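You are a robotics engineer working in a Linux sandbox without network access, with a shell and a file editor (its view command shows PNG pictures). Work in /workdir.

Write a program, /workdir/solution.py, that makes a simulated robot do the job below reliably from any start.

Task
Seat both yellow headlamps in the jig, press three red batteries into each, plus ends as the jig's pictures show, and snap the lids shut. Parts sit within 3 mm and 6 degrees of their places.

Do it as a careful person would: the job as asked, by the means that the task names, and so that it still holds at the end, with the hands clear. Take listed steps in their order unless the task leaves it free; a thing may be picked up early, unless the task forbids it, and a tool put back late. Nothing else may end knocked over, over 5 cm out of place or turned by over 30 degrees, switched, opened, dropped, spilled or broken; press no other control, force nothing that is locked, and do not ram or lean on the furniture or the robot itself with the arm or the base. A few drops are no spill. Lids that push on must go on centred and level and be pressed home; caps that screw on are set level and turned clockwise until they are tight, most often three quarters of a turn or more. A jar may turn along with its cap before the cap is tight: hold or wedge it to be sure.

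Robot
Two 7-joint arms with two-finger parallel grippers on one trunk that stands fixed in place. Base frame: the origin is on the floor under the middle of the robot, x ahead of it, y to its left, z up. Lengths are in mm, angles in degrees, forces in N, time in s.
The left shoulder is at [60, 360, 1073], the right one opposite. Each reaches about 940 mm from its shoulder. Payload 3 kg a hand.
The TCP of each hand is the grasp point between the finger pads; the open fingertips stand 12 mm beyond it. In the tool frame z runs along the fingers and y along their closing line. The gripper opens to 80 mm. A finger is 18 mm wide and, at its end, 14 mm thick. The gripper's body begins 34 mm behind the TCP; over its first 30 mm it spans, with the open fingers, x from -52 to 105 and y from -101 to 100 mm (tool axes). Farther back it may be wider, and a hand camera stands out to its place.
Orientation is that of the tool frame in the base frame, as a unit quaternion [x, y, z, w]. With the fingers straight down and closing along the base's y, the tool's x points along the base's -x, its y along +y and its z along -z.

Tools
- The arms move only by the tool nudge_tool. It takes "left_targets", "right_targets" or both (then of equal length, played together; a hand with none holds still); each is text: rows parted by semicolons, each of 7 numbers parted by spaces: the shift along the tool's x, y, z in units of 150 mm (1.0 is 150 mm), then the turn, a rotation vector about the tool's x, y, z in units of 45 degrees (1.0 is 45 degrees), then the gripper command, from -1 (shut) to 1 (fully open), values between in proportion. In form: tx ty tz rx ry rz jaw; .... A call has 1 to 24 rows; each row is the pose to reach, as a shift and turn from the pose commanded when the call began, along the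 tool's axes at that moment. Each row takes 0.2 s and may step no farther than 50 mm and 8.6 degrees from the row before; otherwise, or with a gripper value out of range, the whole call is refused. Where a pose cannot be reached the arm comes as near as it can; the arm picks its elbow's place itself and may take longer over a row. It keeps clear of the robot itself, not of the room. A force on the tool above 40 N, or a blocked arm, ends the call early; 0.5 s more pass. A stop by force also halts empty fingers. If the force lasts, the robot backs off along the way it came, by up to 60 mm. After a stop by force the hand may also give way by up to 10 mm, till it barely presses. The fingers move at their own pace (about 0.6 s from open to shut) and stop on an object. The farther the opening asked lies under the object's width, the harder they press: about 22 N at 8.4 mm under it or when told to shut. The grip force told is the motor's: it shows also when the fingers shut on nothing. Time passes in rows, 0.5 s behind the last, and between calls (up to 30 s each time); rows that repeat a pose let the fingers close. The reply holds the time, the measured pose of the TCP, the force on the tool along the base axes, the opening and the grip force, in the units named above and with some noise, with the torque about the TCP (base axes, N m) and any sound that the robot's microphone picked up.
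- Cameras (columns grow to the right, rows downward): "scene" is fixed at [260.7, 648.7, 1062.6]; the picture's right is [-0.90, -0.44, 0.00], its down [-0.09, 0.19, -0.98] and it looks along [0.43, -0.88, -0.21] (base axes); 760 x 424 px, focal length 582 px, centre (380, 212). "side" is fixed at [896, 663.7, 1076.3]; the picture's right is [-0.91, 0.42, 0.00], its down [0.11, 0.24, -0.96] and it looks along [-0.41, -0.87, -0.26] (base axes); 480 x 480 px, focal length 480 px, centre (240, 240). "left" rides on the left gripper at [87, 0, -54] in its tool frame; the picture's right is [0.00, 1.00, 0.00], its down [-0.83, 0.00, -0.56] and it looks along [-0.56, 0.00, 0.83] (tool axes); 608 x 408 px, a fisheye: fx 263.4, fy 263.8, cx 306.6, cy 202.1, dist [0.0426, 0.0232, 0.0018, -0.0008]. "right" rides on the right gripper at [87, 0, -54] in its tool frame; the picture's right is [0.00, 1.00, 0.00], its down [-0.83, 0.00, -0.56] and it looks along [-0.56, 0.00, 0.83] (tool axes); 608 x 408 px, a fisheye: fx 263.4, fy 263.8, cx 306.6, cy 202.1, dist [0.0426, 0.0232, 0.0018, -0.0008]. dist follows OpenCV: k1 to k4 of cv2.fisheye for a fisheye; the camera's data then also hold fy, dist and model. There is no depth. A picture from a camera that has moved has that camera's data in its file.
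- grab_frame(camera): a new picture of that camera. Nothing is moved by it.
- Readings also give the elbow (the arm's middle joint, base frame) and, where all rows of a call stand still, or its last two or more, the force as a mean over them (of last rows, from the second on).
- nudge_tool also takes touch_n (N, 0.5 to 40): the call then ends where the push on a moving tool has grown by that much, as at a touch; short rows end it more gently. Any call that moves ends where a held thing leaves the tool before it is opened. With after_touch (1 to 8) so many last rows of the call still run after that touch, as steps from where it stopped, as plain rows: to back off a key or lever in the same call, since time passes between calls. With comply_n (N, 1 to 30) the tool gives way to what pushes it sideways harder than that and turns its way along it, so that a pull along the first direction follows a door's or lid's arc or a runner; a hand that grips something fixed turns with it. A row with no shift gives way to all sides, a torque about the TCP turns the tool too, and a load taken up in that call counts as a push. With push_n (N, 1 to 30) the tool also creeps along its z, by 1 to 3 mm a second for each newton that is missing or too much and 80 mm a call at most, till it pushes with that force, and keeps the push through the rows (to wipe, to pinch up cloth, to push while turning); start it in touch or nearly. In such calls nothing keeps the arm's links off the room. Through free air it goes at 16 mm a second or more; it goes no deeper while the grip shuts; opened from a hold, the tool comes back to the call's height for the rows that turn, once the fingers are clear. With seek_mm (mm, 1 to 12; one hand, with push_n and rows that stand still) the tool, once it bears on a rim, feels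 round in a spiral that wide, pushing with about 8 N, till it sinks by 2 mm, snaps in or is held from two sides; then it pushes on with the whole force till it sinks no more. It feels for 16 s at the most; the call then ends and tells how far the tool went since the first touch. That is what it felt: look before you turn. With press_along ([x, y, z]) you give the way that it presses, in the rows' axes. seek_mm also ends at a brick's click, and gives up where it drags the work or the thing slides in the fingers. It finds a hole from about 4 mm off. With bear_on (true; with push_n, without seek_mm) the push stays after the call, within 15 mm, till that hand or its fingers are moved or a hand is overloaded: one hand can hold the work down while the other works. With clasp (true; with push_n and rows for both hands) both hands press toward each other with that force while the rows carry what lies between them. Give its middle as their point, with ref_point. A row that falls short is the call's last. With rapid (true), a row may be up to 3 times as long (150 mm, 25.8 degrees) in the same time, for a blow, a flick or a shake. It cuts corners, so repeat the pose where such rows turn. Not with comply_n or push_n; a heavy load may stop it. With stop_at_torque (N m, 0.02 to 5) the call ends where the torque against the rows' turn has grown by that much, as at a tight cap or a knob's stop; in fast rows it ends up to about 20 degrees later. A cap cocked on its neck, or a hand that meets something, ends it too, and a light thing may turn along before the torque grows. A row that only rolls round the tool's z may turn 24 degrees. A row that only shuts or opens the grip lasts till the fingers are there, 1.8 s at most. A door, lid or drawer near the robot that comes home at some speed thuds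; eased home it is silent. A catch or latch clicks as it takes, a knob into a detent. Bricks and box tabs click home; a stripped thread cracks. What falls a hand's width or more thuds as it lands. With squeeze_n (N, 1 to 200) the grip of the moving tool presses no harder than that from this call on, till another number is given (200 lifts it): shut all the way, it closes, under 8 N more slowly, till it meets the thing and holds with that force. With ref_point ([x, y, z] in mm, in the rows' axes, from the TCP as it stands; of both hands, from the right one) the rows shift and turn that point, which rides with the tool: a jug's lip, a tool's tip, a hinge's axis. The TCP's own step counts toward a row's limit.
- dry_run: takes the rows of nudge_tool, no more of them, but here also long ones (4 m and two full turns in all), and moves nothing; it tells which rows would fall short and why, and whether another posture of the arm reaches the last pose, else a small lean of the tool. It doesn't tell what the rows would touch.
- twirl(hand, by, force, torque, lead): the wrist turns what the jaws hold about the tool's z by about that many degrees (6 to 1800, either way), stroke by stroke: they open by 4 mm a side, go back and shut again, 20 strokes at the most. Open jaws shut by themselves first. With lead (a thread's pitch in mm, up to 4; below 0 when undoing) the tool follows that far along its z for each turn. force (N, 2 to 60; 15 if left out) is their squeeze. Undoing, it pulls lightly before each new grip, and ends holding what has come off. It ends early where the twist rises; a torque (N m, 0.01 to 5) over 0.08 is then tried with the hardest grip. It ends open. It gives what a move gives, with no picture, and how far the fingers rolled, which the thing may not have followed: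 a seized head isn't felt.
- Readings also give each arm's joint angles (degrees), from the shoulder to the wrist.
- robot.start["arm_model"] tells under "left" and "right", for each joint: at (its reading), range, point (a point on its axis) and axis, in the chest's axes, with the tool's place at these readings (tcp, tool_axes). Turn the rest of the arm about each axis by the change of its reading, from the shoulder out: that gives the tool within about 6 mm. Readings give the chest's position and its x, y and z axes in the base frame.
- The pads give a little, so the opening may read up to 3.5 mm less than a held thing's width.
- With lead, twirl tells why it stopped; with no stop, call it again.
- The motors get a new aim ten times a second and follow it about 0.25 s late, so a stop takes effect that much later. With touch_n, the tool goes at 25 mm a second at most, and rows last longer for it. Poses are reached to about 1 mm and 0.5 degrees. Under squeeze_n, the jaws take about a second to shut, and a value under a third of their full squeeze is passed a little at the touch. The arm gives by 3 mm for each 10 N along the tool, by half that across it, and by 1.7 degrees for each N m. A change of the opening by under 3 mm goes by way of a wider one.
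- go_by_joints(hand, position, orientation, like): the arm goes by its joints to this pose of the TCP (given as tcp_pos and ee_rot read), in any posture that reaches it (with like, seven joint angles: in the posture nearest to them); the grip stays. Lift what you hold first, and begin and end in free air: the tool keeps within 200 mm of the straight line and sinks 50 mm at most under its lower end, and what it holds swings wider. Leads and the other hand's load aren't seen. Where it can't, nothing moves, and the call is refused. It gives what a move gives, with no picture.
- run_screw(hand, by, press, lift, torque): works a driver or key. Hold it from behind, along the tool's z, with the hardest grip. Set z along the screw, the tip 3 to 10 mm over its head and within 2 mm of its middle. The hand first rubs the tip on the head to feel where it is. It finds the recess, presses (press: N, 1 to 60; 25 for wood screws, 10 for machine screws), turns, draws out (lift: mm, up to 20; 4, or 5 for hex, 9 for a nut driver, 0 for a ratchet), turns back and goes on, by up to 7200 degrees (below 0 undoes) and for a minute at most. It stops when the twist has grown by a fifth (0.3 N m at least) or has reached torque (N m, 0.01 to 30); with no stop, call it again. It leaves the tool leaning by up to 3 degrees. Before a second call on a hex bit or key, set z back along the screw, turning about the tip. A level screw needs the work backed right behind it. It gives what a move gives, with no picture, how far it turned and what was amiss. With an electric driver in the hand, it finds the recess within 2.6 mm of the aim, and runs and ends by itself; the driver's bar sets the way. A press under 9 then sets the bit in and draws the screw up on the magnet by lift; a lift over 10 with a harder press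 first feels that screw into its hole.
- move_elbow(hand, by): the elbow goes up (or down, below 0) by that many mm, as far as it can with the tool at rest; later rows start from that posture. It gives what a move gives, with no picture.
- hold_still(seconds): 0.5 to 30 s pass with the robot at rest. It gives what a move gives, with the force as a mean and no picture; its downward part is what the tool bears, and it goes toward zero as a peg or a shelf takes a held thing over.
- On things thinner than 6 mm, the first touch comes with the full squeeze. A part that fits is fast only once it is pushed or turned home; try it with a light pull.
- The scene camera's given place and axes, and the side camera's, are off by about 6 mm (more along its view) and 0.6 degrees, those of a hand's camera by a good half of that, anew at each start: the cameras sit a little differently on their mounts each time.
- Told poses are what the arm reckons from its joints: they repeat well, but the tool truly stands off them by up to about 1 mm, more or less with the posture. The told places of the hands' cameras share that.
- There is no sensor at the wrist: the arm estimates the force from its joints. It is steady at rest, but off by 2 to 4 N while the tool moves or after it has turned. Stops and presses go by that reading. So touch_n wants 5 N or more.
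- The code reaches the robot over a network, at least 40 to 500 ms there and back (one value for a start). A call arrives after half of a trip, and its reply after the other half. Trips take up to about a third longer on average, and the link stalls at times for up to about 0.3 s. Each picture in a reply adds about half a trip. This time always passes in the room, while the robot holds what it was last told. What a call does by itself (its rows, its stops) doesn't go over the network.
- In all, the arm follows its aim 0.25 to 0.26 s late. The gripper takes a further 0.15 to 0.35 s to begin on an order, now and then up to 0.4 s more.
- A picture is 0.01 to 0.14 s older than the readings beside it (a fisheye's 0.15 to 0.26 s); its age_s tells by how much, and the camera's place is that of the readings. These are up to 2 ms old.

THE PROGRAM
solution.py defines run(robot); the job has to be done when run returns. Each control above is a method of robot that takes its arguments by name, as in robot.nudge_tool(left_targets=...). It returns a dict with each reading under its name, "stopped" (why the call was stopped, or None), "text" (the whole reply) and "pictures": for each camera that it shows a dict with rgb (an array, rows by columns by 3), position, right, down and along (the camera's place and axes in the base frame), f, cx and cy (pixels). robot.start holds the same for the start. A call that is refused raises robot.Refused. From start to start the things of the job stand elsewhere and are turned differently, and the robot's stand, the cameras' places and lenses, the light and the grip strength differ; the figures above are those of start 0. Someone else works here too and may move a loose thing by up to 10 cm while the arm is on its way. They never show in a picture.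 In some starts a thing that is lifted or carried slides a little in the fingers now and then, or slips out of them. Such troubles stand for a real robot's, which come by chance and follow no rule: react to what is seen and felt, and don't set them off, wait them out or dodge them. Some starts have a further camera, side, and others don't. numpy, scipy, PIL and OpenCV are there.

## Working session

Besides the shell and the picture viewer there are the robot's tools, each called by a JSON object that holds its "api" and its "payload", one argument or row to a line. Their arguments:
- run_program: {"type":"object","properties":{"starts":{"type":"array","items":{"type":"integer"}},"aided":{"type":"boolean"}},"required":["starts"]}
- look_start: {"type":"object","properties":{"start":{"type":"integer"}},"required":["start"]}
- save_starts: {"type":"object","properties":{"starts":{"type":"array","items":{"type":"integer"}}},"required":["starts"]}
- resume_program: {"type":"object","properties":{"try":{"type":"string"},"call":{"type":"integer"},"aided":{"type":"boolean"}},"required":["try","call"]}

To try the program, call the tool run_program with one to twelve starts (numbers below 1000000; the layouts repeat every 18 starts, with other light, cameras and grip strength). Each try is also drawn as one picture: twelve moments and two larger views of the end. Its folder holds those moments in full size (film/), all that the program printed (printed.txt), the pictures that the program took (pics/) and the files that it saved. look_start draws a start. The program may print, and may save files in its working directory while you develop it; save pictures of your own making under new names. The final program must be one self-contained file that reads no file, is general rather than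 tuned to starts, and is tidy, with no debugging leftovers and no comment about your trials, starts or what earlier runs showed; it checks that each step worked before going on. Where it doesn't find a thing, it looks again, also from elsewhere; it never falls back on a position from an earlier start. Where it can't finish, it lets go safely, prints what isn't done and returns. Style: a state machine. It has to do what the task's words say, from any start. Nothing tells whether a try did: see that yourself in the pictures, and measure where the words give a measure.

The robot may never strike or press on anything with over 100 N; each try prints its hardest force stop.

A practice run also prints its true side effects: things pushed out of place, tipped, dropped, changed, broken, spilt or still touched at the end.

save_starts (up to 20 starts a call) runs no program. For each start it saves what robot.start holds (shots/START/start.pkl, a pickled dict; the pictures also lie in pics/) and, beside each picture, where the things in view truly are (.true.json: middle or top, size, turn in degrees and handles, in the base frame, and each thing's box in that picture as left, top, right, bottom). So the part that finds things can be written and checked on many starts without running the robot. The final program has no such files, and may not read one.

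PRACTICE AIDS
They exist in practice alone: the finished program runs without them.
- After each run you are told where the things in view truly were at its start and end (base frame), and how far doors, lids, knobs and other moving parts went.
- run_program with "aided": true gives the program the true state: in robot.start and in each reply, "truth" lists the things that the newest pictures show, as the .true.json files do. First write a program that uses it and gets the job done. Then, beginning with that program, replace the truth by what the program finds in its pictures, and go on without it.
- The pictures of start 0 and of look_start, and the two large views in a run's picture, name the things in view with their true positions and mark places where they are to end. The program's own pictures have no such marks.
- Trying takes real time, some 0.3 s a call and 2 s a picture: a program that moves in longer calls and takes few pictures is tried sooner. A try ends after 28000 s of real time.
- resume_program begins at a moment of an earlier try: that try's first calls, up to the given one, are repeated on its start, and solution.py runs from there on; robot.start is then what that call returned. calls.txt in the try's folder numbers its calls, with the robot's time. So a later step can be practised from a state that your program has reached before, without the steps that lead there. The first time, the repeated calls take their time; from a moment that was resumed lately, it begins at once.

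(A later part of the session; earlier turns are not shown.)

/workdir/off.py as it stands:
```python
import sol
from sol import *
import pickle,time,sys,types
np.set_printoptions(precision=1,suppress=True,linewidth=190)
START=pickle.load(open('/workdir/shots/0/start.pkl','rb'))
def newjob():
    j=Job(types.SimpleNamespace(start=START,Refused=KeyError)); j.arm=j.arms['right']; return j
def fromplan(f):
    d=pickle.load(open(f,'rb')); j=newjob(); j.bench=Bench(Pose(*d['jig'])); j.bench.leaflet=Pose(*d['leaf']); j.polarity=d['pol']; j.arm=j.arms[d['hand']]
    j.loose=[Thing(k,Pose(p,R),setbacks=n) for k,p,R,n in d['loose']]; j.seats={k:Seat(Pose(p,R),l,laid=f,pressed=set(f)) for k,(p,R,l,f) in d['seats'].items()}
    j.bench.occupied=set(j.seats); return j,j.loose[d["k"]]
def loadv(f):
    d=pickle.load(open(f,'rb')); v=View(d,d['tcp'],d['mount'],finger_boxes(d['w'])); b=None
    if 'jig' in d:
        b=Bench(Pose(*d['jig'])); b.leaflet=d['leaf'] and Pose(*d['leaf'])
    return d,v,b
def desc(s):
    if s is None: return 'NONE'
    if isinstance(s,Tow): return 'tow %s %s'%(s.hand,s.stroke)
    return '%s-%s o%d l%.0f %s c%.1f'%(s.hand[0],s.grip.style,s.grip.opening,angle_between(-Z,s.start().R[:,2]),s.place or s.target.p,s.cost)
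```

```bash
cd /workdir && head -c 600 runs/030_start17009/calls.txt; echo; sed -n 100,160p runs/030_start17009/calls.txt | cut -c1-220
```

```text
1 0.1 s grab_frame
2 0.5 s grab_frame
3 3.6 s go_by_joints
4 6.3 s nudge_tool
5 6.5 s grab_frame
6 8.6 s nudge_tool
7 10.6 s go_by_joints
8 14.0 s nudge_tool
9 14.2 s grab_frame
10 28.9 s nudge_tool
11 29.1 s grab_frame
12 31.7 s nudge_tool
13 31.9 s grab_frame
14 34.1 s nudge_tool
15 34.3 s grab_frame
16 37.9 s nudge_tool
17 40.0 s go_by_joints
18 43.5 s nudge_tool
19 43.7 s grab_frame
20 45.8 s nudge_tool
21 45.9 s grab_frame
22 48.4 s nudge_tool
23 50.4 s go_by_joints
24 53.9 s nudge_tool
25 54.1 s grab_frame
26 57.1 s nudge_tool
27 59.0 s go_by_joints
28 63.5 s nudge_tool
29 63.7 s grab_fr
100 195.4 s nudge_tool
101 197.0 s nudge_tool
102 197.2 s grab_frame
103 202.3 s nudge_tool
104 202.4 s grab_frame
105 207.2 s nudge_tool
106 207.4 s grab_frame
107 208.8 s nudge_tool
108 210.9 s nudge_tool
109 211.9 s nudge_tool
110 213.6 s nudge_tool
111 215.3 s nudge_tool
112 219.8 s nudge_tool
113 219.9 s grab_frame
114 225.8 s nudge_tool
115 228.8 s nudge_tool
116 229.0 s grab_frame
117 230.5 s nudge_tool
118 232.1 s nudge_tool
119 233.8 s nudge_tool
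120 235.4 s nudge_tool
121 240.3 s nudge_tool
122 242.7 s nudge_tool
123 242.9 s grab_frame
124 244.6 s nudge_tool
125 247.1 s nudge_tool
126 248.8 s nudge_tool
127 250.7 s nudge_tool
128 254.8 s nudge_tool
129 255.0 s grab_frame
130 257.7 s nudge_tool
131 257.9 s grab_frame
132 259.4 s nudge_tool
133 261.0 s nudge_tool
134 262.7 s nudge_tool
135 264.3 s nudge_tool
136 269.2 s nudge_tool
137 270.9 s nudge_tool
138 271.1 s grab_frame
139 272.8 s nudge_tool
140 274.6 s nudge_tool
141 276.3 s nudge_tool
142 278.2 s nudge_tool
143 279.6 s nudge_tool
144 279.9 s grab_frame
145 281.8 s nudge_tool
146 283.2 s nudge_tool
147 286.1 s nudge_tool
148 288.0 s nudge_tool
149 289.5 s nudge_tool
150 289.6 s grab_frame
151 295.7 s nudge_tool
152 295.9 s grab_frame
153 298.5 s nudge_tool
154 298.7 s grab_frame
155 300.1 s nudge_tool
156 301.8 s nudge_tool
157 303.5 s nudge_tool
158 305.1 s nudge_tool
159 310.0 s nudge_tool
160 310.1 s grab_frame
```

```bash
cd /workdir && cat runs/030_start13008/printed.txt; sed -n 240,265p runs/030_start13008/calls.txt | cut -c1-220; cat mont.py seq.py
```

```text
A battery is moved to a handier spot.
A battery is moved to a handier spot.
A lamp is no longer where it was seen.
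A headlamp is seated.
A headlamp is seated.
A battery is pressed in.
A battery is moved to a handier spot.
A battery is pressed in.
A battery is pressed in.
A battery is moved to a handier spot.
A battery is pressed in.
A battery is moved to a handier spot.
A battery is pressed in.
A battery is pressed in.
A lid is snapped shut.
A lid is snapped shut.
Both headlamps are loaded and shut.
240 441.1 s nudge_tool
241 444.1 s nudge_tool
242 445.9 s nudge_tool
243 447.4 s nudge_tool
244 447.5 s grab_frame
245 453.5 s nudge_tool
246 457.7 s nudge_tool
247 457.8 s grab_frame
248 460.2 s nudge_tool
249 460.3 s grab_frame
250 461.9 s nudge_tool
251 463.5 s nudge_tool
252 465.6 s nudge_tool
253 467.2 s nudge_tool
254 472.1 s nudge_tool
255 476.7 s nudge_tool
256 476.8 s grab_frame
257 478.5 s nudge_tool
258 480.6 s nudge_tool
259 482.0 s nudge_tool
260 483.8 s nudge_tool
261 485.3 s nudge_tool
262 485.4 s grab_frame
263 488.6 s nudge_tool
264 490.1 s nudge_tool
265 492.9 s nudge_tool
import sys,pickle,cv2,numpy as np
def load(f):
    if f.endswith('.pkl'): return pickle.load(open(f,'rb'))['rgb'][:,:,::-1].copy()
    return cv2.imread(f)
def mont(files,cols=2,scale=1.5,crop=None,out='tmp/m.png',gamma=1.0):
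    ims=[]
    for f in files:
        im=load(f) if isinstance(f,str) else f
        if crop: im=im[crop[1]:crop[3],crop[0]:crop[2]]
        if gamma!=1: im=(255*(im/255.)**gamma).astype(np.uint8)
        im=cv2.resize(im,None,fx=scale,fy=scale,interpolation=cv2.INTER_CUBIC)
        if isinstance(f,str): cv2.putText(im,f.split('/')[-1],(5,20),0,0.6,(0,255,0),2)
        ims.append(im)
    h=max(i.shape[0] for i in ims); w=max(i.shape[1] for i in ims)
    ims=[cv2.copyMakeBorder(i,0,h-i.shape[0],0,w-i.shape[1],0) for i in ims]
    while len(ims)%cols: ims.append(np.zeros_like(ims[0]))
    cv2.imwrite(out,np.vstack([np.hstack(ims[k:k+cols]) for k in range(0,len(ims),cols)]))
if __name__=='__main__':
    import argparse
    a=argparse.ArgumentParser(); a.add_argument('f',nargs='+'); a.add_argument('-c',type=int,default=2); a.add_argument('-s',type=float,default=1.5); a.add_argument('-x',type=int,nargs=4); a.add_argument('-o',default='/workdir/tmp/m.png'); a.add_argument('-g',type=float,default=1)
    a=a.parse_args(); mont(a.f,a.c,a.s,a.x,a.o,a.g)
"""Dry run of the state machine on perfect knowledge."""
import sol
from off import *
L=pickle.load(open('tmp/layouts.pkl','rb')); C=pickle.load(open('tmp/leaflets.pkl','rb'))
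TRUE_LEAF={0:(952,-63,-91),2:(1023,-96,-92),14:(1004,70,-93),17:(944,29,-89)}
def world(s):
    tj=np.array([t for t in L[s] if t['name']=='lamp jig'][0]['centre'])*[1,1,0]+[0,0,767]
    bench=Bench(Pose(tj)); bench.leaflet=Pose(np.r_[C[s][2][0][:2],744],C[s][2][1])@Pose((-4,0,0)); things=[]
    if s in TRUE_LEAF: x,y,a=TRUE_LEAF[s]; bench.leaflet=level((x,y,740),a+90)@Pose((-100.5,0,4))
    for t in L[s]:
        if t['name']=='winter headlamp':
            lid=min((u for u in L[s] if u['name']=='winter headlamp lid'),key=lambda u:norm(np.array(u['pivot'])-t['centre']))
            y=unit(np.array(lid['axis'])); h=np.array(lid['handles'][0])-lid['pivot']; h-=y*(h@y)
            x=turn(-2.7*y)@unit(h); R=np.stack([x,y,np.cross(x,y)],1)
            if t['tilt']<2: R=turn((t['yaw']-90)*Z)
            things.append(Thing('lamp',Pose(np.array(t['centre'])+R[:,2]*10.5+[0,0,.4],R)))
        if t['name']=='lithium battery':
            p=level(np.array(t['centre'])+[0,0,.25],t['yaw']); h=t['foot_top_z'][1]-t['foot_top_z'][0]
            if h>18:
                a=math.degrees(math.asin((h-13)/44.5)); sg=1 if bench.floor(p@(22,0,0))>bench.floor(p@(-22,0,0)) else -1
                p=p@Pose(R=turn(-sg*a*Y))
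            things.append(Thing('battery',p))
    return bench,things
class FV:
    def without(s,b): return s
def play(self,poses,jaw=None,**o):
    self.jaw=self.jaw if jaw is None else jaw; self.tool=poses[-1]; self.width=self.jaw; self.reply={'text':'click','stopped':None}
    for p in poses:
        if self.reach.spare(p)<-3: print('   reach',self.reach.spare(p))
Arm.fold=lambda s:setattr(s,'tool',s.reach.rest); Arm.play=play; Arm.view=lambda s,p=None:FV(); Arm.holds=lambda s,w:True
sol.triangulate=lambda o,v,p:(p,np.ones(2)); Outline.track=lambda s,v,e,sp:(e,1)
class J(Job):
    def notice(s,v,k,f):
        for t in s.loose: t.seen_from=100
    def settle(s,t,v): pass
    def shows_battery(s,v,p): return p[1] in s.seats[p[0]].laid
    def locate(s): return State.CHOOSE
    def search(s): return State.GIVE_UP
    def aim(s):
        r=Job.aim(s); s.out.append('%s %s: %s'%(s.thing.kind[0],(s.bench.jig.inverse()@s.thing.pose.p)[:2].round().astype(int),desc(s.step))); return r
    def tow(s):
        t=s.step.thing; t.pose=s.step.target; s.arm.rise(20); return State.LOOK
    def check_lid(s):
        seat=s.seats[s.pocket]; sol.lid_angle=lambda v,l:0 if seat.latched else seat.lid
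        return Job.check_lid(s)
def dry(s,bt=None,verbose=False):
    j=J(types.SimpleNamespace(start=START,Refused=KeyError)); j.arm=j.arms['right']; j.bench,j.loose=bt or world(s); j.out=[]
    for a in j.arms.values(): a.tool=a.reach.rest
    j.polarity={(p,k):(1,-1,1)[k] for p in (0,1) for k in (0,1,2)}
    msgs=[]; sol.print=lambda *a:msgs.append(' '.join(map(str,a))); t0=time.time(); j.run()
    bad=[m for m in msgs if m.startswith(('Setback','Not'))]
    print(s,j.bench.jig.p[:2],'%.0fs'%(time.time()-t0),'steps',len(j.out),'tows',sum('tow' in o for o in j.out),sorted(set(bad)),len(bad),flush=True)
    if verbose: print('   '+'\n   '.join(j.out))
    return j
if __name__=='__main__':
    a=[int(x) for x in sys.argv[1:] if x!='v']
    for s in a or range(18): dry(s,verbose='v' in sys.argv)
```

```bash
cd /workdir && P=runs/030_start17009/pics; python mont.py $P/{102,104,113,119,126,129,131,139,143,151,158,160}_right.png -c 3 -s 1 -o tmp/a.png; P=runs/030_start13008/pics; ls $P/*.png | xargs -n1 basename | tr '\n' ' '; python mont.py $P/242_left.png $P/244_left.png $(ls $P/24[5-9]*.png $P/25*.png $P/26[0-5]*.png) -c 3 -s 1 -o tmp/b.png
```

```text
000_left.png 000_right.png 000_scene.png 000_side.png 001_left.png 002_right.png 006_left.png 011_right.png 014_right.png 016_right.png 022_left.png 025_left.png 032_left.png 044_right.png 047_right.png 054_right.png 062_right.png 064_right.png 066_right.png 076_right.png 083_right.png 088_left.png 091_left.png 099_left.png 106_left.png 108_left.png 110_left.png 117_left.png 124_left.png 131_left.png 135_left.png 137_left.png 144_left.png 151_left.png 153_left.png 160_left.png 166_left.png 173_left.png 178_right.png 180_right.png 187_right.png 193_right.png 200_right.png 203_right.png 205_right.png 212_right.png 221_left.png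 223_left.png 229_left.png 236_left.png 242_left.png 244_left.png 250_right.png 256_right.png 263_right.png 265_right.png 271_right.png 278_right.png 284_right.png 288_right.png 290_right.png 297_right.png 304_right.png 310_right.png 332_right.png 338_right.png 360_right.png 366_right.png ls: cannot access 'runs/030_start13008/pics/24[5-9]*.png': No such file or directory
```

View /workdir/tmp/a.png

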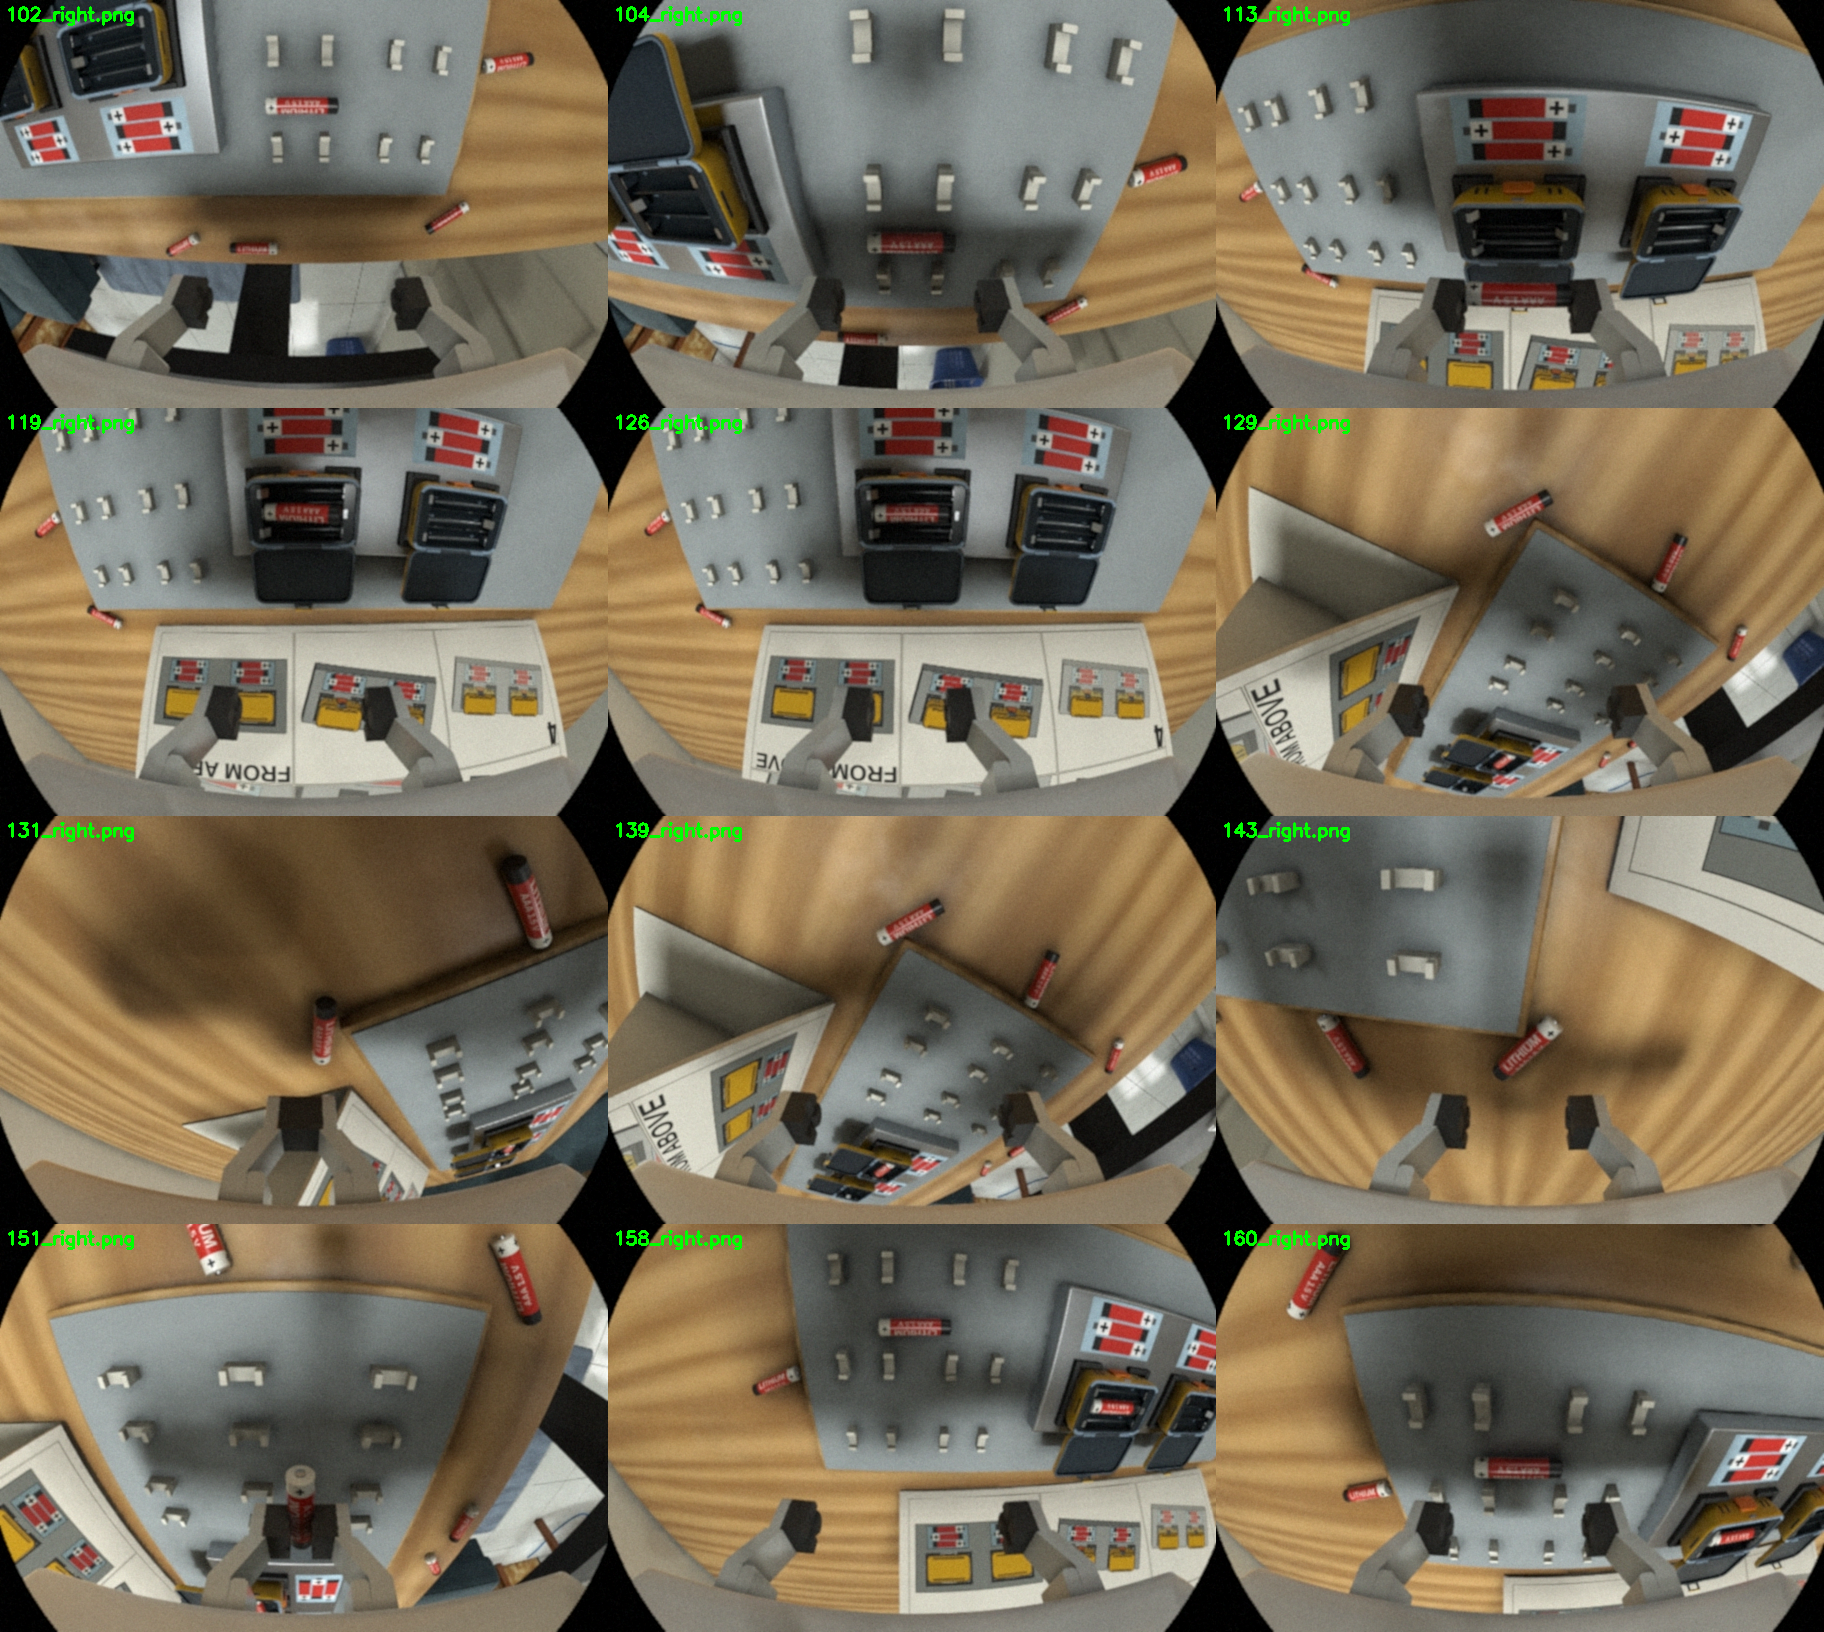

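View /workdir/tmp/b.png

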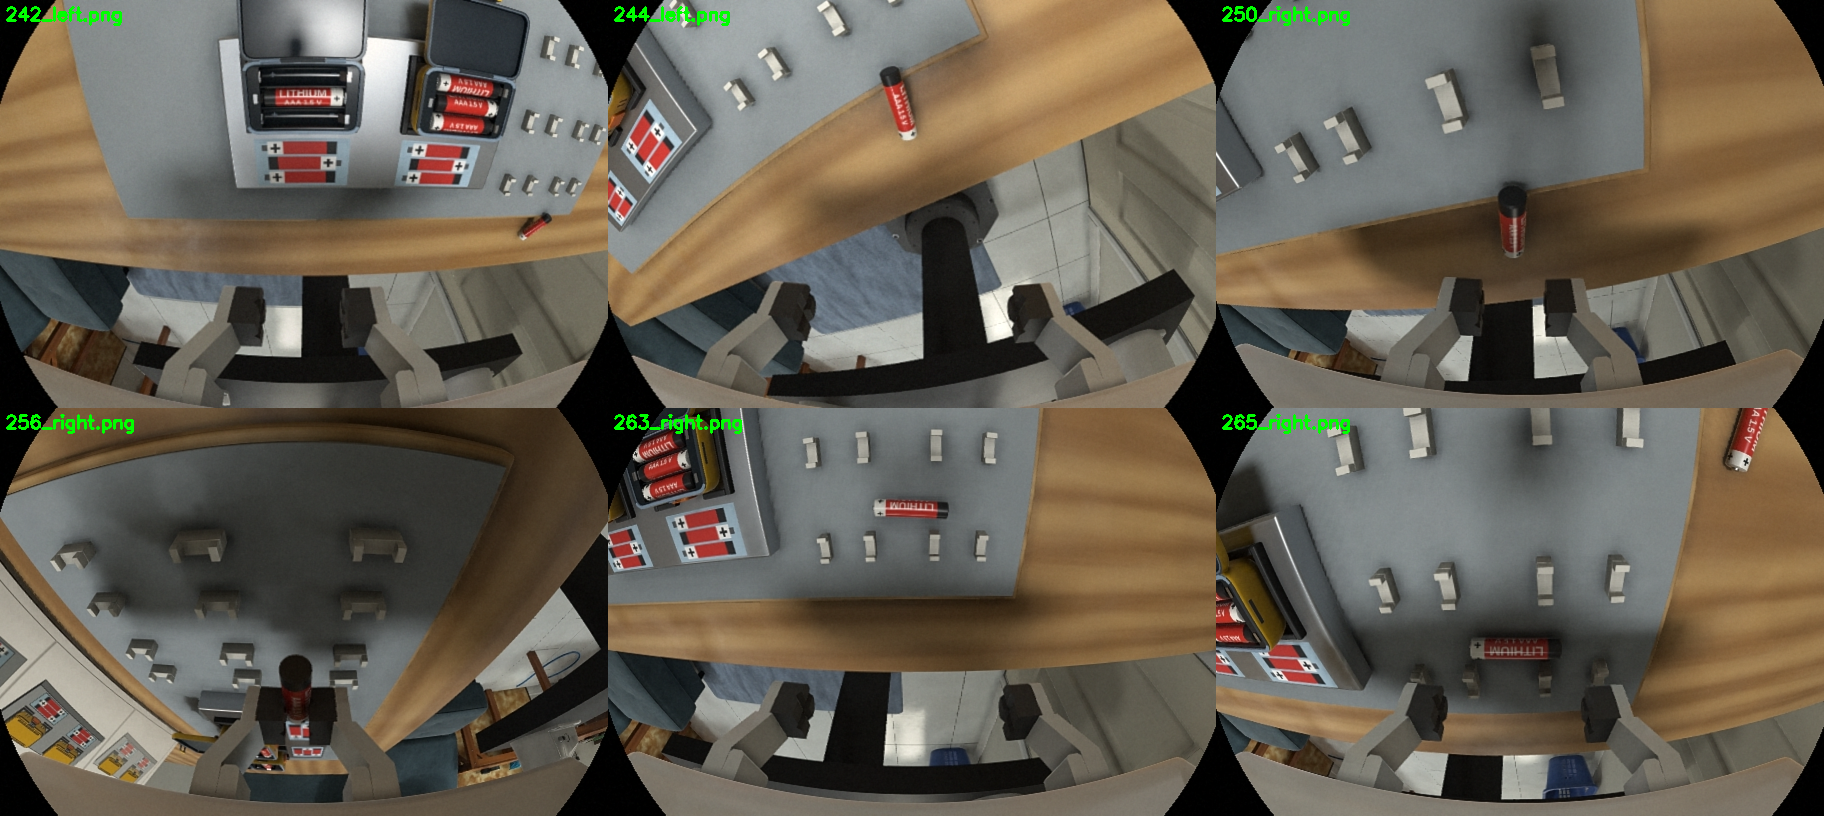

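```bash
cd /workdir && cat src/a_geometry.py | sed -n 1,400p
```

```text
"""Seat two headlamps in the jig, press three batteries into each and snap the lids shut.

Lengths are in mm, angles in degrees.  The file has five parts: geometry, vision (edge models
fitted to the hand cameras' pictures), planning (grasps and paths checked against boxes), the
arm driver, and the state machine that does the job.

Frames of the things, all with z up:
  jig      origin on its top face, x from its pictures toward its pockets
  lamp     origin in the middle of its top rim, x toward the hinge
  battery  origin in its middle, x toward the plus end
  leaflet  origin in the middle of its lower edge, x away from the reader
"""
import contextlib
import enum
import functools
import itertools
import math
from dataclasses import dataclass, field, replace

import cv2
import numpy as np
from numpy.lib.stride_tricks import sliding_window_view
from scipy.optimize import least_squares
from scipy.spatial.transform import Rotation

# ---------------------------------------------------------------------------- geometry

X, Y, Z = np.eye(3)

JIG_HEIGHT, BOARD_HEIGHT = 27.0, 11.0       # top faces over the table
POCKET_X, POCKET_Y = 16.7, 50.0
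PICTURE_X, PICTURE_Z = -32.0, 0.4           # the labels with the battery pictures
PICTURE_PITCH = 11.32
LAMP_HEIGHT, LAMP_LENGTH, HINGE_X, LID_HEIGHT = 21.0, 66.0, 20.7, 8.4
SLOT_PITCH, SLOT_DEPTH = 11.8, 6.0          # depth of a seated battery's axis under the rim
BATTERY_LENGTH, BATTERY_RADIUS = 44.5, 5.25
LEAFLET_WIDTH, LEAFLET_LENGTH, LEAFLET_LEAN = 420.0, 297.0, 30.0
LEAFLET_EDGE = 4.0                          # height of its face's lower edge over the table
FINGER_END = 12.0                           # fingertips beyond the TCP


def turn(rotation_vector):
    """Rotation matrices of one or many rotation vectors."""
    return Rotation.from_rotvec(rotation_vector, degrees=True).as_matrix()


def turn_vector(matrix):
    return Rotation.from_matrix(matrix).as_rotvec(degrees=True)


def norm(vector):
    return float(np.linalg.norm(vector))


def unit(vectors):
    return vectors / (np.linalg.norm(vectors, axis=-1, keepdims=True) + 1e-12)


def angle_between(a, b):
    return math.degrees(math.atan2(norm(np.cross(a, b)), np.dot(a, b)))


def upright(x_axis):
    """The axes with this x and a level y."""
    y_axis = unit(np.cross(Z, x_axis))
    return np.stack([unit(x_axis), y_axis, np.cross(unit(x_axis), y_axis)], axis=1)


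class Pose:
    """A place p and axes R; `pose @ other` chains poses or carries points out of the frame."""

    def __init__(self, p=(0, 0, 0), R=np.eye(3)):
        self.p, self.R = np.array(p, float), R

    def __matmul__(self, other):
        if isinstance(other, Pose):
            return Pose(self @ other.p, self.R @ other.R)
        return np.asarray(other, float) @ self.R.T + self.p

    def inverse(self):
        return Pose(-self.R.T @ self.p, self.R.T)

    def shifted(self, shift):
        return Pose(self.p + shift, self.R)

    def yaw(self):
        return math.degrees(math.atan2(self.R[1, 0], self.R[0, 0]))


def level(p, yaw=0.0):
    return Pose(p, turn(yaw * Z))


def lid_frame(angle):
    """The lid in the lamp's frame, 0 shut to 180 open: x from the hinge outward, z off its inner face."""
    return Pose((HINGE_X, 0, 0), turn((angle - 180) * Y))


def box(x, y, z, frame=Pose()):
    """A box from its spans in a frame, as a row: middle, half sizes, axes."""
    spans = np.sort(np.array([x, y, z], float))
    return np.r_[frame @ spans.mean(1), np.ptp(spans, axis=1) / 2, frame.R.ravel()]


def carried(pose, boxes):
    boxes = np.array(boxes, float)
    boxes[:, :3] = pose @ boxes[:, :3]
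    boxes[:, 6:] = (pose.R @ boxes[:, 6:].reshape(-1, 3, 3)).reshape(-1, 9)
    return boxes


def margin(width):
    """Added to boxes, it widens them sideways."""
    return np.r_[0, 0, 0, width, width, np.zeros(10)]


def box_points(row):
    """Corners and the middles of the edges and faces of a box."""
    steps = np.array(list(itertools.product((-1, 0, 1), repeat=3)))
    return row[:3] + (steps * row[3:6]) @ row[6:].reshape(3, 3).T


def clearance(first, second, enough=15.0):
    """Least gap between two sets of boxes (separating axes), counted up to `enough`."""
    first, second = np.asarray(first), np.asarray(second)
    offsets = first[:, None, :3] - second[None, :, :3]
    outside = np.abs(np.einsum("mnk,nkj->mnj", offsets, second[:, 6:].reshape(-1, 3, 3))) - second[:, 3:6]
    i, j = np.nonzero(outside.max(2) - np.linalg.norm(first[:, 3:6], axis=1)[:, None] < enough)
    if not len(i):
        return enough
    a, b = (rows[:, 6:].reshape(-1, 3, 3).transpose(0, 2, 1) for rows in (first[i], second[j]))
    crossed = np.cross(a[:, :, None], b[:, None]).reshape(-1, 9, 3)
    axes = unit(np.concatenate([a, b, crossed + 1e-6 * a[:, :1]], axis=1))
    gaps = (np.abs(axes @ offsets[i, j][:, :, None])
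            - np.abs(axes @ a.transpose(0, 2, 1)) @ first[i, 3:6, None]
            - np.abs(axes @ b.transpose(0, 2, 1)) @ second[j, 3:6, None])
    return min(enough, float(gaps.max(1).min()))


def finger_boxes(opening, closing_to=None):
    """The fingers in the tool frame, with the room that they sweep while closing."""
    outer, inner = opening / 2, (opening if closing_to is None else closing_to) / 2
    return [box((-width, width), (side * (inner + near), side * (outer + far)), z)
            for side in (-1, 1)
            for width, near, far, z in ((9, 0, 14.3, (-6, FINGER_END)), (10, 8, 21, (-14, -6)),
                                        (10.5, 11, 26.5, (-34, -14)))]


HAND_BOXES = [box((-22, 22), (-103, 103), (-64, -34)),      # body
              box((-33, 33), (-105, 103), (-125, -64)),
              box((-53, -22), (-18, 18), (-82, -44)),       # box on its back
              box((74, 111), (-15, 15), (-85, -48)),        # camera
              box((22, 80), (-8, 8), (-102, -64)),
              box((-46, 46), (-46, 92), (-158, -108)),      # wrist
              box((-46, 46), (-46, 46), (-290, -158))]


def lamp_boxes(lid_angle=180.0):
    lid = lid_frame(lid_angle)
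    return [box((-21.5, 21), (-33, 33), (-LAMP_HEIGHT, 0)), box((-25, -21), (-10, 10), (-18, -6)),
            box((0, 41), (-33, 33), (-8.5, 0), lid), box((39, 44), (-6, 6), (-4, 9.5), lid)]


def battery_boxes():
    """Two crossed boxes that stand in for the round section."""
    length = (-BATTERY_LENGTH / 2, BATTERY_LENGTH / 2)
    return [box(length, (-5.25, 5.25), (-2.6, 2.6)), box(length, (-2.6, 2.6), (-5.25, 5.25))]


def leaflet_sheet(leaflet):
    """The leaflet's face: z runs up the sheet, x into it."""
    return leaflet @ Pose(R=turn(LEAFLET_LEAN * Y))
```

```bash
cd /workdir && cat src/c_planning.py
```

```text
# ---------------------------------------------------------------------------- planning

DOWN = np.diag([-1.0, 1.0, -1.0])           # fingers down, camera on the robot's side
WRIST_BACK, WRIST_OFFSET, ARM_STRETCH = 207.0, 88.0, 715.0
HOVER = 32.0                                # height from which the last move is a slow one
LID_OPENING = 76.0


def attitude(yaw, lean=(0, 0, 0)):
    """Tool axes: turned about the vertical, then leant by a rotation vector."""
    return turn(lean) @ turn(yaw * Z) @ DOWN


@functools.lru_cache(maxsize=256)
def hand_boxes(opening, closing_to=None):
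    return np.array(finger_boxes(opening, closing_to) + HAND_BOXES)


class Reach:
    """What one arm can reach, and the paths that its wrist allows."""

    def __init__(self, shoulder, roll_range):
        self.shoulder, self.roll_range = np.array(shoulder, float), roll_range
        self.rest = Pose(self.shoulder + (390, -math.copysign(10, shoulder[1]), -43), DOWN)
        self.watch = self.shoulder + (560, -math.copysign(170, shoulder[1]), -40)

    def split(self, tool):
        """Lean, yaw and wrist roll of a pose; the yaw is unwrapped as the last joint sees it."""
        lean = unit(np.cross(-Z, tool.R[:, 2])) * angle_between(-Z, tool.R[:, 2])
        yaw = Pose(R=turn(-lean) @ tool.R @ DOWN).yaw()
        wrist = tool @ (0, 0, -WRIST_BACK) - self.shoulder
        bearing, middle = math.degrees(math.atan2(wrist[1], wrist[0])), np.mean(self.roll_range)
        roll = (yaw - bearing - middle + 180) % 360 - 180 + middle
        return lean, bearing + roll, roll

    def spare(self, tool):
        """How much farther the arm could stretch."""
        wrist = tool @ (0, 0, -WRIST_BACK) - self.shoulder
        along = wrist @ tool.R[:, 2]
        return ARM_STRETCH - math.hypot(norm(wrist - along * tool.R[:, 2]) - WRIST_OFFSET, along)

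    def allows(self, tool):
        low, high = self.roll_range
        return self.spare(tool) > 0 and low + 12 < self.split(tool)[2] < high - 12

    def line(self, start, goal, step=45.0, turn_step=7.8):
        """Evenly spaced poses after `start` up to `goal`."""
        (lean_a, yaw_a, _), (lean_b, yaw_b, _) = self.split(start), self.split(goal)
        swing = abs(yaw_b - yaw_a) + norm(lean_b - lean_a)
        count = max(1, math.ceil(max(norm(goal.p - start.p) / step, swing / turn_step)))
        return [Pose(start.p + k * (goal.p - start.p),
                     attitude(yaw_a + k * (yaw_b - yaw_a), lean_a + k * (lean_b - lean_a)))
                for k in np.arange(1, count + 1) / count]

    def route(self, start, goal, body, obstacles):
        """Corner poses of a free way: straight, else over the top and nearer to the robot."""
        needed = min(10.0, *(clearance(carried(end, body), obstacles) - 1 for end in (start, goal)))
        detours = itertools.product((0, 25, 60, 120), (0, 50, 110, 180))
        for rise, back in sorted(detours, key=sum):
            corners = [goal]
            if rise or back:
                height = max(start.p[2], goal.p[2]) + rise
                corners = [Pose(np.r_[end.p[0] - back, end.p[1], height], end.R) for end in (start, goal)] + [goal]
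            poses = [pose for a, b in zip([start] + corners, corners) for pose in self.line(a, b, 12.0, 6.0)]
            if all(self.spare(pose) > -3 and clearance(carried(pose, body), obstacles) >= needed for pose in poses):
                return corners
        return None

    def effort(self, start, goal):
        """Roughly the seconds that a move takes."""
        return max(norm(goal.p - start.p) / 225, abs(self.split(goal)[1] - self.split(start)[1]) / 39)


def viewpoint(target, distance, R, bearing=25.0):
    """The tool pose whose camera sees a target this far off, `bearing` from the fingers' direction."""
    sight = np.array([-math.sin(math.radians(bearing)), 0, math.cos(math.radians(bearing))])
    return Pose(target - R @ (CAMERA_MOUNT.p + distance * sight), R)


@dataclass(eq=False)
class Thing:
    """A loose lamp or battery."""
    kind: str
    pose: Pose
    seen_from: float = math.inf             # distance of the camera that measured it
    setbacks: int = 0

    def boxes(self, pose=None):
        return carried(pose or self.pose, lamp_boxes() if self.kind == "lamp" else battery_boxes())

    def rest_height(self):
        return LAMP_HEIGHT if self.kind == "lamp" else BATTERY_RADIUS

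    def middle(self):
        return self.pose @ (HINGE_X * X * (self.kind == "lamp"))

    def mismatch(self, other):
        """Under 1 where two sightings may be of the same thing."""
        apart = norm((self.middle() - other.middle())[:2])
        if self.kind == "lamp":
            return apart / 45
        return apart / (24 if abs(self.pose.R[:, 0] @ other.pose.R[:, 0]) > 0.9 else 14)

    def outline(self):
        return OPEN_LAMP if self.kind == "lamp" else BATTERY


@dataclass
class Grip:
    """A way of holding a thing: the tool in the thing's frame before and after the jaws square it up."""
    style: str
    tool: Pose
    held: Pose
    opening: float
    width: float
    cost: float


def dip(tool):
    """How far the fingertips' lowest corner lies under the origin of the tool's parent frame."""
    return -min((tool @ (x, 0, FINGER_END))[2] for x in (-9, 9))


def sunk(tool, depth):
    """The tool, moved up or down to where its dip is this deep."""
    return tool.shifted((dip(tool) - depth) * Z)


def both_ways(*values):
    return [0] + [sign * value for value in values for sign in (1, -1)]


def overlook(tool):
    """How steeply the hand camera looks down on the origin of the tool's parent frame."""
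    return 90 - angle_between(tool @ CAMERA_MOUNT.p, Z)


def lamp_grips():
    """Across the two ends, clear of the button, leaning toward or away from the lid."""
    grips = []
    for yaw, lean, depth, opening in itertools.product((0, 180), both_ways(10, 18, 25, 32), (12.5, 10, 8.5), (80, 75)):
        tool = Pose(R=attitude(yaw, lean * Y))
        tool = sunk(tool.shifted(-(tool @ (0, 0, 7)) * X), depth + abs(lean) / 32)
        cost = abs(lean) / 8 + (12.5 - depth) + (80 - opening) / 3 + max(0.0, 25 - overlook(tool)) / 3
        grips.append(Grip("lamp", tool, tool, opening, LAMP_LENGTH, cost))
    return grips


def end_grips():
    """By the ends, which centres a battery for its slot; any lean about its axis will do."""
    grips = []
    for yaw, lean, across, opening in itertools.product((90, -90), both_ways(10, 18, 25, 31, 35, 40),
                                                        both_ways(3, 5.5, 6.7), (57, 52)):
        R = attitude(yaw, lean * X)
        for depth in (8.5, 9.5):
            tool = Pose(-R @ (across, 0, depth), R)
            if dip(tool) < 4.5:
                cost = abs(lean) / 8 + abs(across) / 4 + depth - 8.5 + (57 - opening) / 4
                grips.append(Grip("ends", tool, tool, opening, BATTERY_LENGTH, cost))
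                break
    return grips


def side_grips():
    """By the sides, to fetch a battery whose ends are hemmed in; taken askew, it swings into line."""
    grips = []
    for yaw, lean, along, skew, spare in itertools.product((0, 180), both_ways(15, 25, 35), both_ways(7, 13),
                                                           both_ways(20, 38), (14, 8, 4.5)):
        R = attitude(yaw, lean * Y)
        held = sunk(Pose(-(R @ (0, 0, FINGER_END)) * X, R), 3.7 + abs(lean) / 60)
        slant = math.radians(skew)
        opening = 2 * BATTERY_RADIUS / math.cos(slant) + 18 * abs(math.tan(slant)) + spare
        cost = abs(lean) / 8 + abs(along) / 4 + abs(skew) / 8 + (14 - spare) / 3
        if not (skew and abs(along) > 7):
            tool = level(along * X, skew) @ held
            grips.append(Grip("sides", tool, held.shifted(along * X), opening, 2 * BATTERY_RADIUS, cost))
    return grips


def nip_grips():
    """By the sides of one end with the very fingertips, for a battery that sticks up out of a wrong slot."""
    grips = []
    for yaw, end, lean, depth in itertools.product((0, 180), (1, -1), (12, 6, 18, 28, -8), (2.6, 1.8, 1.0)):
        R = attitude(yaw, -end * lean * Y)
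        tool = sunk(Pose((15 * end - (R @ (0, 0, FINGER_END))[0]) * X, R), depth)
        grips.append(Grip("sides", tool, tool, 17.0, 2 * BATTERY_RADIUS, 24 - 2 * depth + abs(lean - 12) / 8))
    return grips


GRIPS = {"lamp": sorted(lamp_grips(), key=lambda grip: grip.cost),
         "battery": sorted(end_grips() + side_grips() + nip_grips(), key=lambda grip: grip.cost)}


def slot_pose(lamp, slot, plus):
    """The pose of a battery seated in a slot with its plus end toward this sign of the lamp's y."""
    return lamp @ level(((slot - 1) * SLOT_PITCH, 0, -SLOT_DEPTH), 90 * plus)


def release_pose(grip, target, lean, in_slot):
    """Where the tool lets go over a target.  A battery held by its ends may be rolled to any lean;
    over a slot it is dropped from where the fingertips just clear the rim."""
    if grip.style != "ends":
        return target @ grip.held
    present = math.degrees(math.atan2(grip.held.R[1, 2], -grip.held.R[2, 2]))
    tool = Pose(R=turn((lean - present) * X)) @ grip.held
    return target @ (sunk(tool, -SLOT_DEPTH - 0.7).shifted(-0.5 * X) if in_slot else tool)


def lamp_tows():
    """Shifts of a lamp under the shut fingertips, each with the (tool, stroke) pairs that bring it about."""
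    tools = [Pose(R=attitude(yaw) @ turn(lean * Y)) for lean in both_ways(15) for yaw in range(0, 360, 45)]
    tools = [sunk(tool.shifted(5 * X - tool @ (0, 0, FINGER_END)), 0) for tool in tools]
    shifts = [turn(heading * Z) @ (length * X) for length in (20, 35, 50) for heading in range(0, 360, 45)]
    return [(shift, [(tool, shift) for tool in tools]) for shift in shifts]


def battery_tows():
    """The same for a battery: it slides along its axis, and sideways it rolls half as far as the fingertips go."""
    options = []
    for shift in (sign * shift for shift in (7 * Y, 15 * X, 30 * X, 45 * X, 70 * X) for sign in (1, -1)):
        ways = []
        for lean, across, yaw in itertools.product(both_ways(12, 22, 30, 36), (0, 1, -1), (90, -90, 0, 180)):
            R, face = (attitude(yaw, lean * X), turn(lean * X) @ Y) if yaw % 180 else (attitude(yaw, lean * Y), Y)
            play = (6 if yaw % 180 else 11) - abs(shift[1]) / 2
            tool = Pose(face * (across * play - shift[1] / 2) - FINGER_END * R[:, 2], R)
            tool = tool.shifted(-BATTERY_RADIUS * R[:, 2]) if yaw % 180 else sunk(tool, -BATTERY_RADIUS)
            ways.append((tool, shift + shift[1] * face))
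        options.append((shift, ways))
    return options


TOWS = {"lamp": lamp_tows(), "battery": battery_tows()}


def lid_grip(lamp, angle, yaw, lean, radius, depth):
    """The tool pose that pinches a lid across its two ends, `radius` from the hinge and `depth` beyond the TCP."""
    return lamp @ Pose(lid_frame(angle) @ (radius, 0, -3), attitude(yaw, -lean * Y)) @ Pose(-depth * Z)


@dataclass
class Transfer:
    """One pick and place; `place` is (pocket,), (pocket, slot), or () for a spot on the bench."""
    hand: str
    thing: Thing
    grip: Grip
    target: Pose
    place: tuple
    lean: float
    cost: float

    def end(self):
        return release_pose(self.grip, self.target, self.lean, len(self.place) == 2)

    def start(self):
        return self.thing.pose @ self.grip.tool

    def drop(self):
        """How far the thing still has to fall when it is let go."""
        return (self.end() @ self.grip.held.inverse()).p[2] - self.target.p[2]

    def up(self):
        return self.thing.pose.R[:, 2]

    def opening(self):
        return self.grip.opening

    def body(self):
        return hand_boxes(self.grip.opening, self.grip.width)


@dataclass
class Tow:
    """A stroke that draws a thing out of a tight corner; `tool` is in the thing's frame."""
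    hand: str
    thing: Thing
    tool: Pose
    stroke: np.ndarray
    target: Pose

    def start(self):
        return self.thing.pose @ self.tool

    def up(self):
        return Z

    def opening(self):
        return 0.0

    def body(self):
        return hand_boxes(0)


def easy(pick):
    """Whether a pick is a firm grip with room to spare."""
    cost, _, grip = pick
    return cost - grip.cost < 8 and grip.cost < 18


class Planner:
    """Chooses arms, grips and spots among the obstacles as last seen."""

    def __init__(self, reaches, bench, obstacles, room):
        self.reaches, self.bench = reaches, bench
        self.tight, self.roomy = obstacles + margin(0.7), obstacles + margin(room)

    def approach_cost(self, hand, tool, up, body):
        """The cost of a straight approach along `up`, or None where it is blocked or out of reach."""
        reach = self.reaches[hand]
        if not reach.allows(tool) or not reach.allows(tool.shifted(HOVER * up)):
            return None
        swept = np.vstack([carried(tool.shifted(rise * up), body) for rise in (0, 10, HOVER)])
        if clearance(swept, self.tight, 1) < 0.2:
            return None
        return 3 * max(0.0, 1 - reach.spare(tool) / 15) + 8 * (clearance(swept, self.roomy, 1) < 0.2)

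    def confirms(self, step):
        """Whether the approach of a planned step is still free."""
        return self.approach_cost(step.hand, step.start(), step.up(), step.body()) is not None

    def picks(self, thing, hands, styles=("lamp", "ends", "sides"), most=math.inf):
        """Feasible (cost, hand, grip) for a thing, the cheapest first."""
        options = []
        for hand in hands:
            roomy = 0
            for grip in (grip for grip in GRIPS[thing.kind] if grip.style in styles):
                body = hand_boxes(grip.opening, grip.width)
                extra = self.approach_cost(hand, thing.pose @ grip.tool, thing.pose.R[:, 2], body)
                if extra is not None:
                    options.append((grip.cost + extra, hand, grip))
                    roomy += extra < 8
                    if roomy >= most:
                        break
        return sorted(options, key=lambda option: option[0])

    def direct(self, thing, picks, target, place):
        """The cheapest transfer straight to a target, or None."""
        best = None
        for cost, hand, grip in picks:
            if best and cost > best.cost:
                break
            if grip.style == "sides" and place:
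                continue
            for lean in both_ways(8, 14, 20, 25) if grip.style == "ends" else [0]:
                transfer = Transfer(hand, thing, grip, target, place, lean, cost + abs(lean) / 5)
                extra = self.approach_cost(hand, transfer.end(), Z, hand_boxes(grip.width + 8, grip.width))
                if extra is not None:
                    transfer.cost += extra + max(0.0, transfer.drop() - 10) / 2
                    best = transfer if best is None or transfer.cost < best.cost else best
                    break
        return best

    def spots(self, thing, keep_free):
        """Level, roomy places on the bench, near the thing and the jig first."""
        bench, taken = self.bench, np.vstack([self.roomy, keep_free])
        half_x, half_y = (24, 54) if thing.kind == "lamp" else (43, 16)
        room = [box((-half_x, half_x), (-half_y, half_y), (3 - thing.rest_height(), 20))]
        points = [(x, bench.table @ (x, y, 0)) for x in range(-145, 61, 15) for y in range(-330, 331, 20)]
        for x, point in sorted(points, key=lambda at: norm(at[1] - thing.pose.p) + 1.5 * norm(at[1] - bench.jig.p)):
            if thing.kind == "battery" and bench.under_lids(point, 10):
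                continue
            floor = bench.floor(point)
            for yaw in (0,) if x < -100 or thing.kind == "lamp" else (90, 0):
                pose = level(np.r_[point[:2], floor + thing.rest_height()], bench.table.yaw() + yaw)
                corners = [pose @ (i * 26, j * min(half_y, 36), 0) for i in (-1, 1) for j in (-1, 1)]
                flat = all(bench.floor(corner) == floor for corner in corners)
                needed = np.vstack([carried(pose, room), thing.boxes(pose.shifted(2 * Z))])
                if flat and floor < bench.jig.p[2] and clearance(needed, taken, 1) > 0.2:
                    yield pose
                    if thing.kind == "battery":
                        yield pose @ level((0, 0, 0), 180)

    def staged(self, thing, picks, targets, keep_free):
        """A transfer to a spot from which some arm can take the thing on to one of the targets, or None."""
        best = None
        for rank, spot in enumerate(itertools.islice(self.spots(thing, keep_free), 150)):
            transfer, there = self.direct(thing, picks, spot, ()), Thing(thing.kind, spot)
            again = self.picks(there, self.reaches, ("lamp", "ends"), 12) if transfer else []
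            onward = [step.cost for step in (self.direct(there, again, *target) for target in targets) if step]
            if onward:
                transfer.cost += min(onward) + rank / 4
                best = transfer if best is None or transfer.cost < best.cost else best
            if best and best.cost < picks[0][0] + 5 + rank / 2:
                break
        return best

    def strokes(self, thing):
        """For each shift that leaves a thing on the same surface, a tow that brings it about."""
        bench, flat = self.bench, turn(thing.pose.yaw() * Z)
        for shift, ways in TOWS[thing.kind]:
            target = thing.pose.shifted(flat @ shift)
            swept = np.vstack([thing.boxes(thing.pose.shifted(k * flat @ shift + 2 * Z)) for k in (0.5, 1)])
            if (bench.floor(target.p) != bench.floor(thing.pose.p) or (bench.table.inverse() @ target.p)[0] < -150
                    or clearance(swept, self.tight, 1) < -0.5):
                continue
            best, least = None, math.inf
            for (tool, stroke), hand in itertools.product(ways, self.reaches):
                tow, cost = Tow(hand, thing, tool, flat @ stroke, target), 0
                for k in (0, 1, 0.5):
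                    extra = self.approach_cost(hand, tow.start().shifted(k * tow.stroke), Z, tow.body())
                    cost += math.inf if extra is None else extra
                    if cost >= least:
                        break
                else:
                    best, least = tow, cost
                if least < 8:
                    break
            if best:
                yield best

    def tow(self, thing, most=3):
        """The first stroke of the shortest series after which the thing can be gripped with room to spare, or None."""
        queue, visited = [(None, thing, 1)], [thing.pose.p]
        for first, stage, count in queue:
            for tow in self.strokes(stage):
                if len(visited) < 40 and min(norm(tow.target.p - point) for point in visited) > 3:
                    visited.append(tow.target.p)
                    after = Thing(thing.kind, tow.target)
                    if any(map(easy, self.picks(after, self.reaches, most=1))):
                        return first or tow
                    queue += [(first or tow, after, count + 1)] * (count < most)
        return None

    def press(self, hand, start, lamp, point, height):
        """The pose in which the shut fingertips' low edge, lying along a lamp, bears on a point of it."""
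        options = []
        for yaw, lean in itertools.product((0, 180), (12, 20, 28, 36)):
            R = attitude(yaw, -lean * Y)
            low_edge = min((R @ (x, 0, FINGER_END) for x in (-9, 9)), key=lambda corner: corner[2])
            tool = lamp @ Pose(point - low_edge, R)
            cost = self.approach_cost(hand, tool.shifted(height * Z), Z, hand_boxes(0))
            if cost is not None and self.reaches[hand].allows(tool):
                options.append((cost + lean / 8 + self.reaches[hand].effort(start, tool), tool))
        return min(options, key=lambda option: option[0], default=(math.inf, None))

    def lid_stroke(self, hand, yaw, lamp, angle, last):
        """The longest arc over which the hand can turn with a pinched lid: a pose for every 4 degrees."""
        best, body = [], hand_boxes(LID_OPENING, LAMP_LENGTH)
        for pinch, lean in itertools.product(((28, 0), (22, 5), (17, 6)), range(0, 48, 4)):
            arc = []
            for step in np.arange(0, min(41, angle - last + 4), 4):
                tool = lid_grip(lamp, angle - step, yaw, lean + step, *pinch)
                if not self.reaches[hand].allows(tool) or clearance(carried(tool, body), self.tight, 1) < 0.2:
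                    break
                arc.append(tool)
            best = arc if len(arc) > len(best) + 2 * (pinch[1] > 0 and len(best) > 3) else best
        return best

    def in_sight(self, eye, target):
        """Whether nothing stands between a camera and a point."""
        line = box((14, norm(eye - target)), (-1, 1), (-1, 1), Pose(target, upright(eye - target + 1e-3 * X)))
        return clearance([line], self.tight, 1) > 0

    def lookouts(self, hand, start, target, distance, body, sight=-Z):
        """Poses from which a hand's camera sees a target roughly along a line of sight, handy ones first."""
        reach, options = self.reaches[hand], []
        outward = unit((target - reach.shoulder) * (1, 1, 0))
        yaws = reach.split(start)[1] + np.arange(0, 360, 30)
        for yaw, lean, bearing in itertools.product(yaws, (0, 12, 24, 36), (12, 24, 36)):
            tool = viewpoint(target, distance, attitude(yaw, lean * np.cross(outward, Z)), bearing)
            if reach.allows(tool):
                astray = angle_between(target - tool @ CAMERA_MOUNT.p, sight)
                options.append((reach.effort(start, tool) + (max(0.0, astray - 8) / 10) ** 2 + lean / 24, tool))
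        options.sort(key=lambda option: option[0])
        return (tool for _, tool in options
                if clearance(carried(tool, body), self.roomy) > 12 and self.in_sight(tool @ CAMERA_MOUNT.p, target))
```

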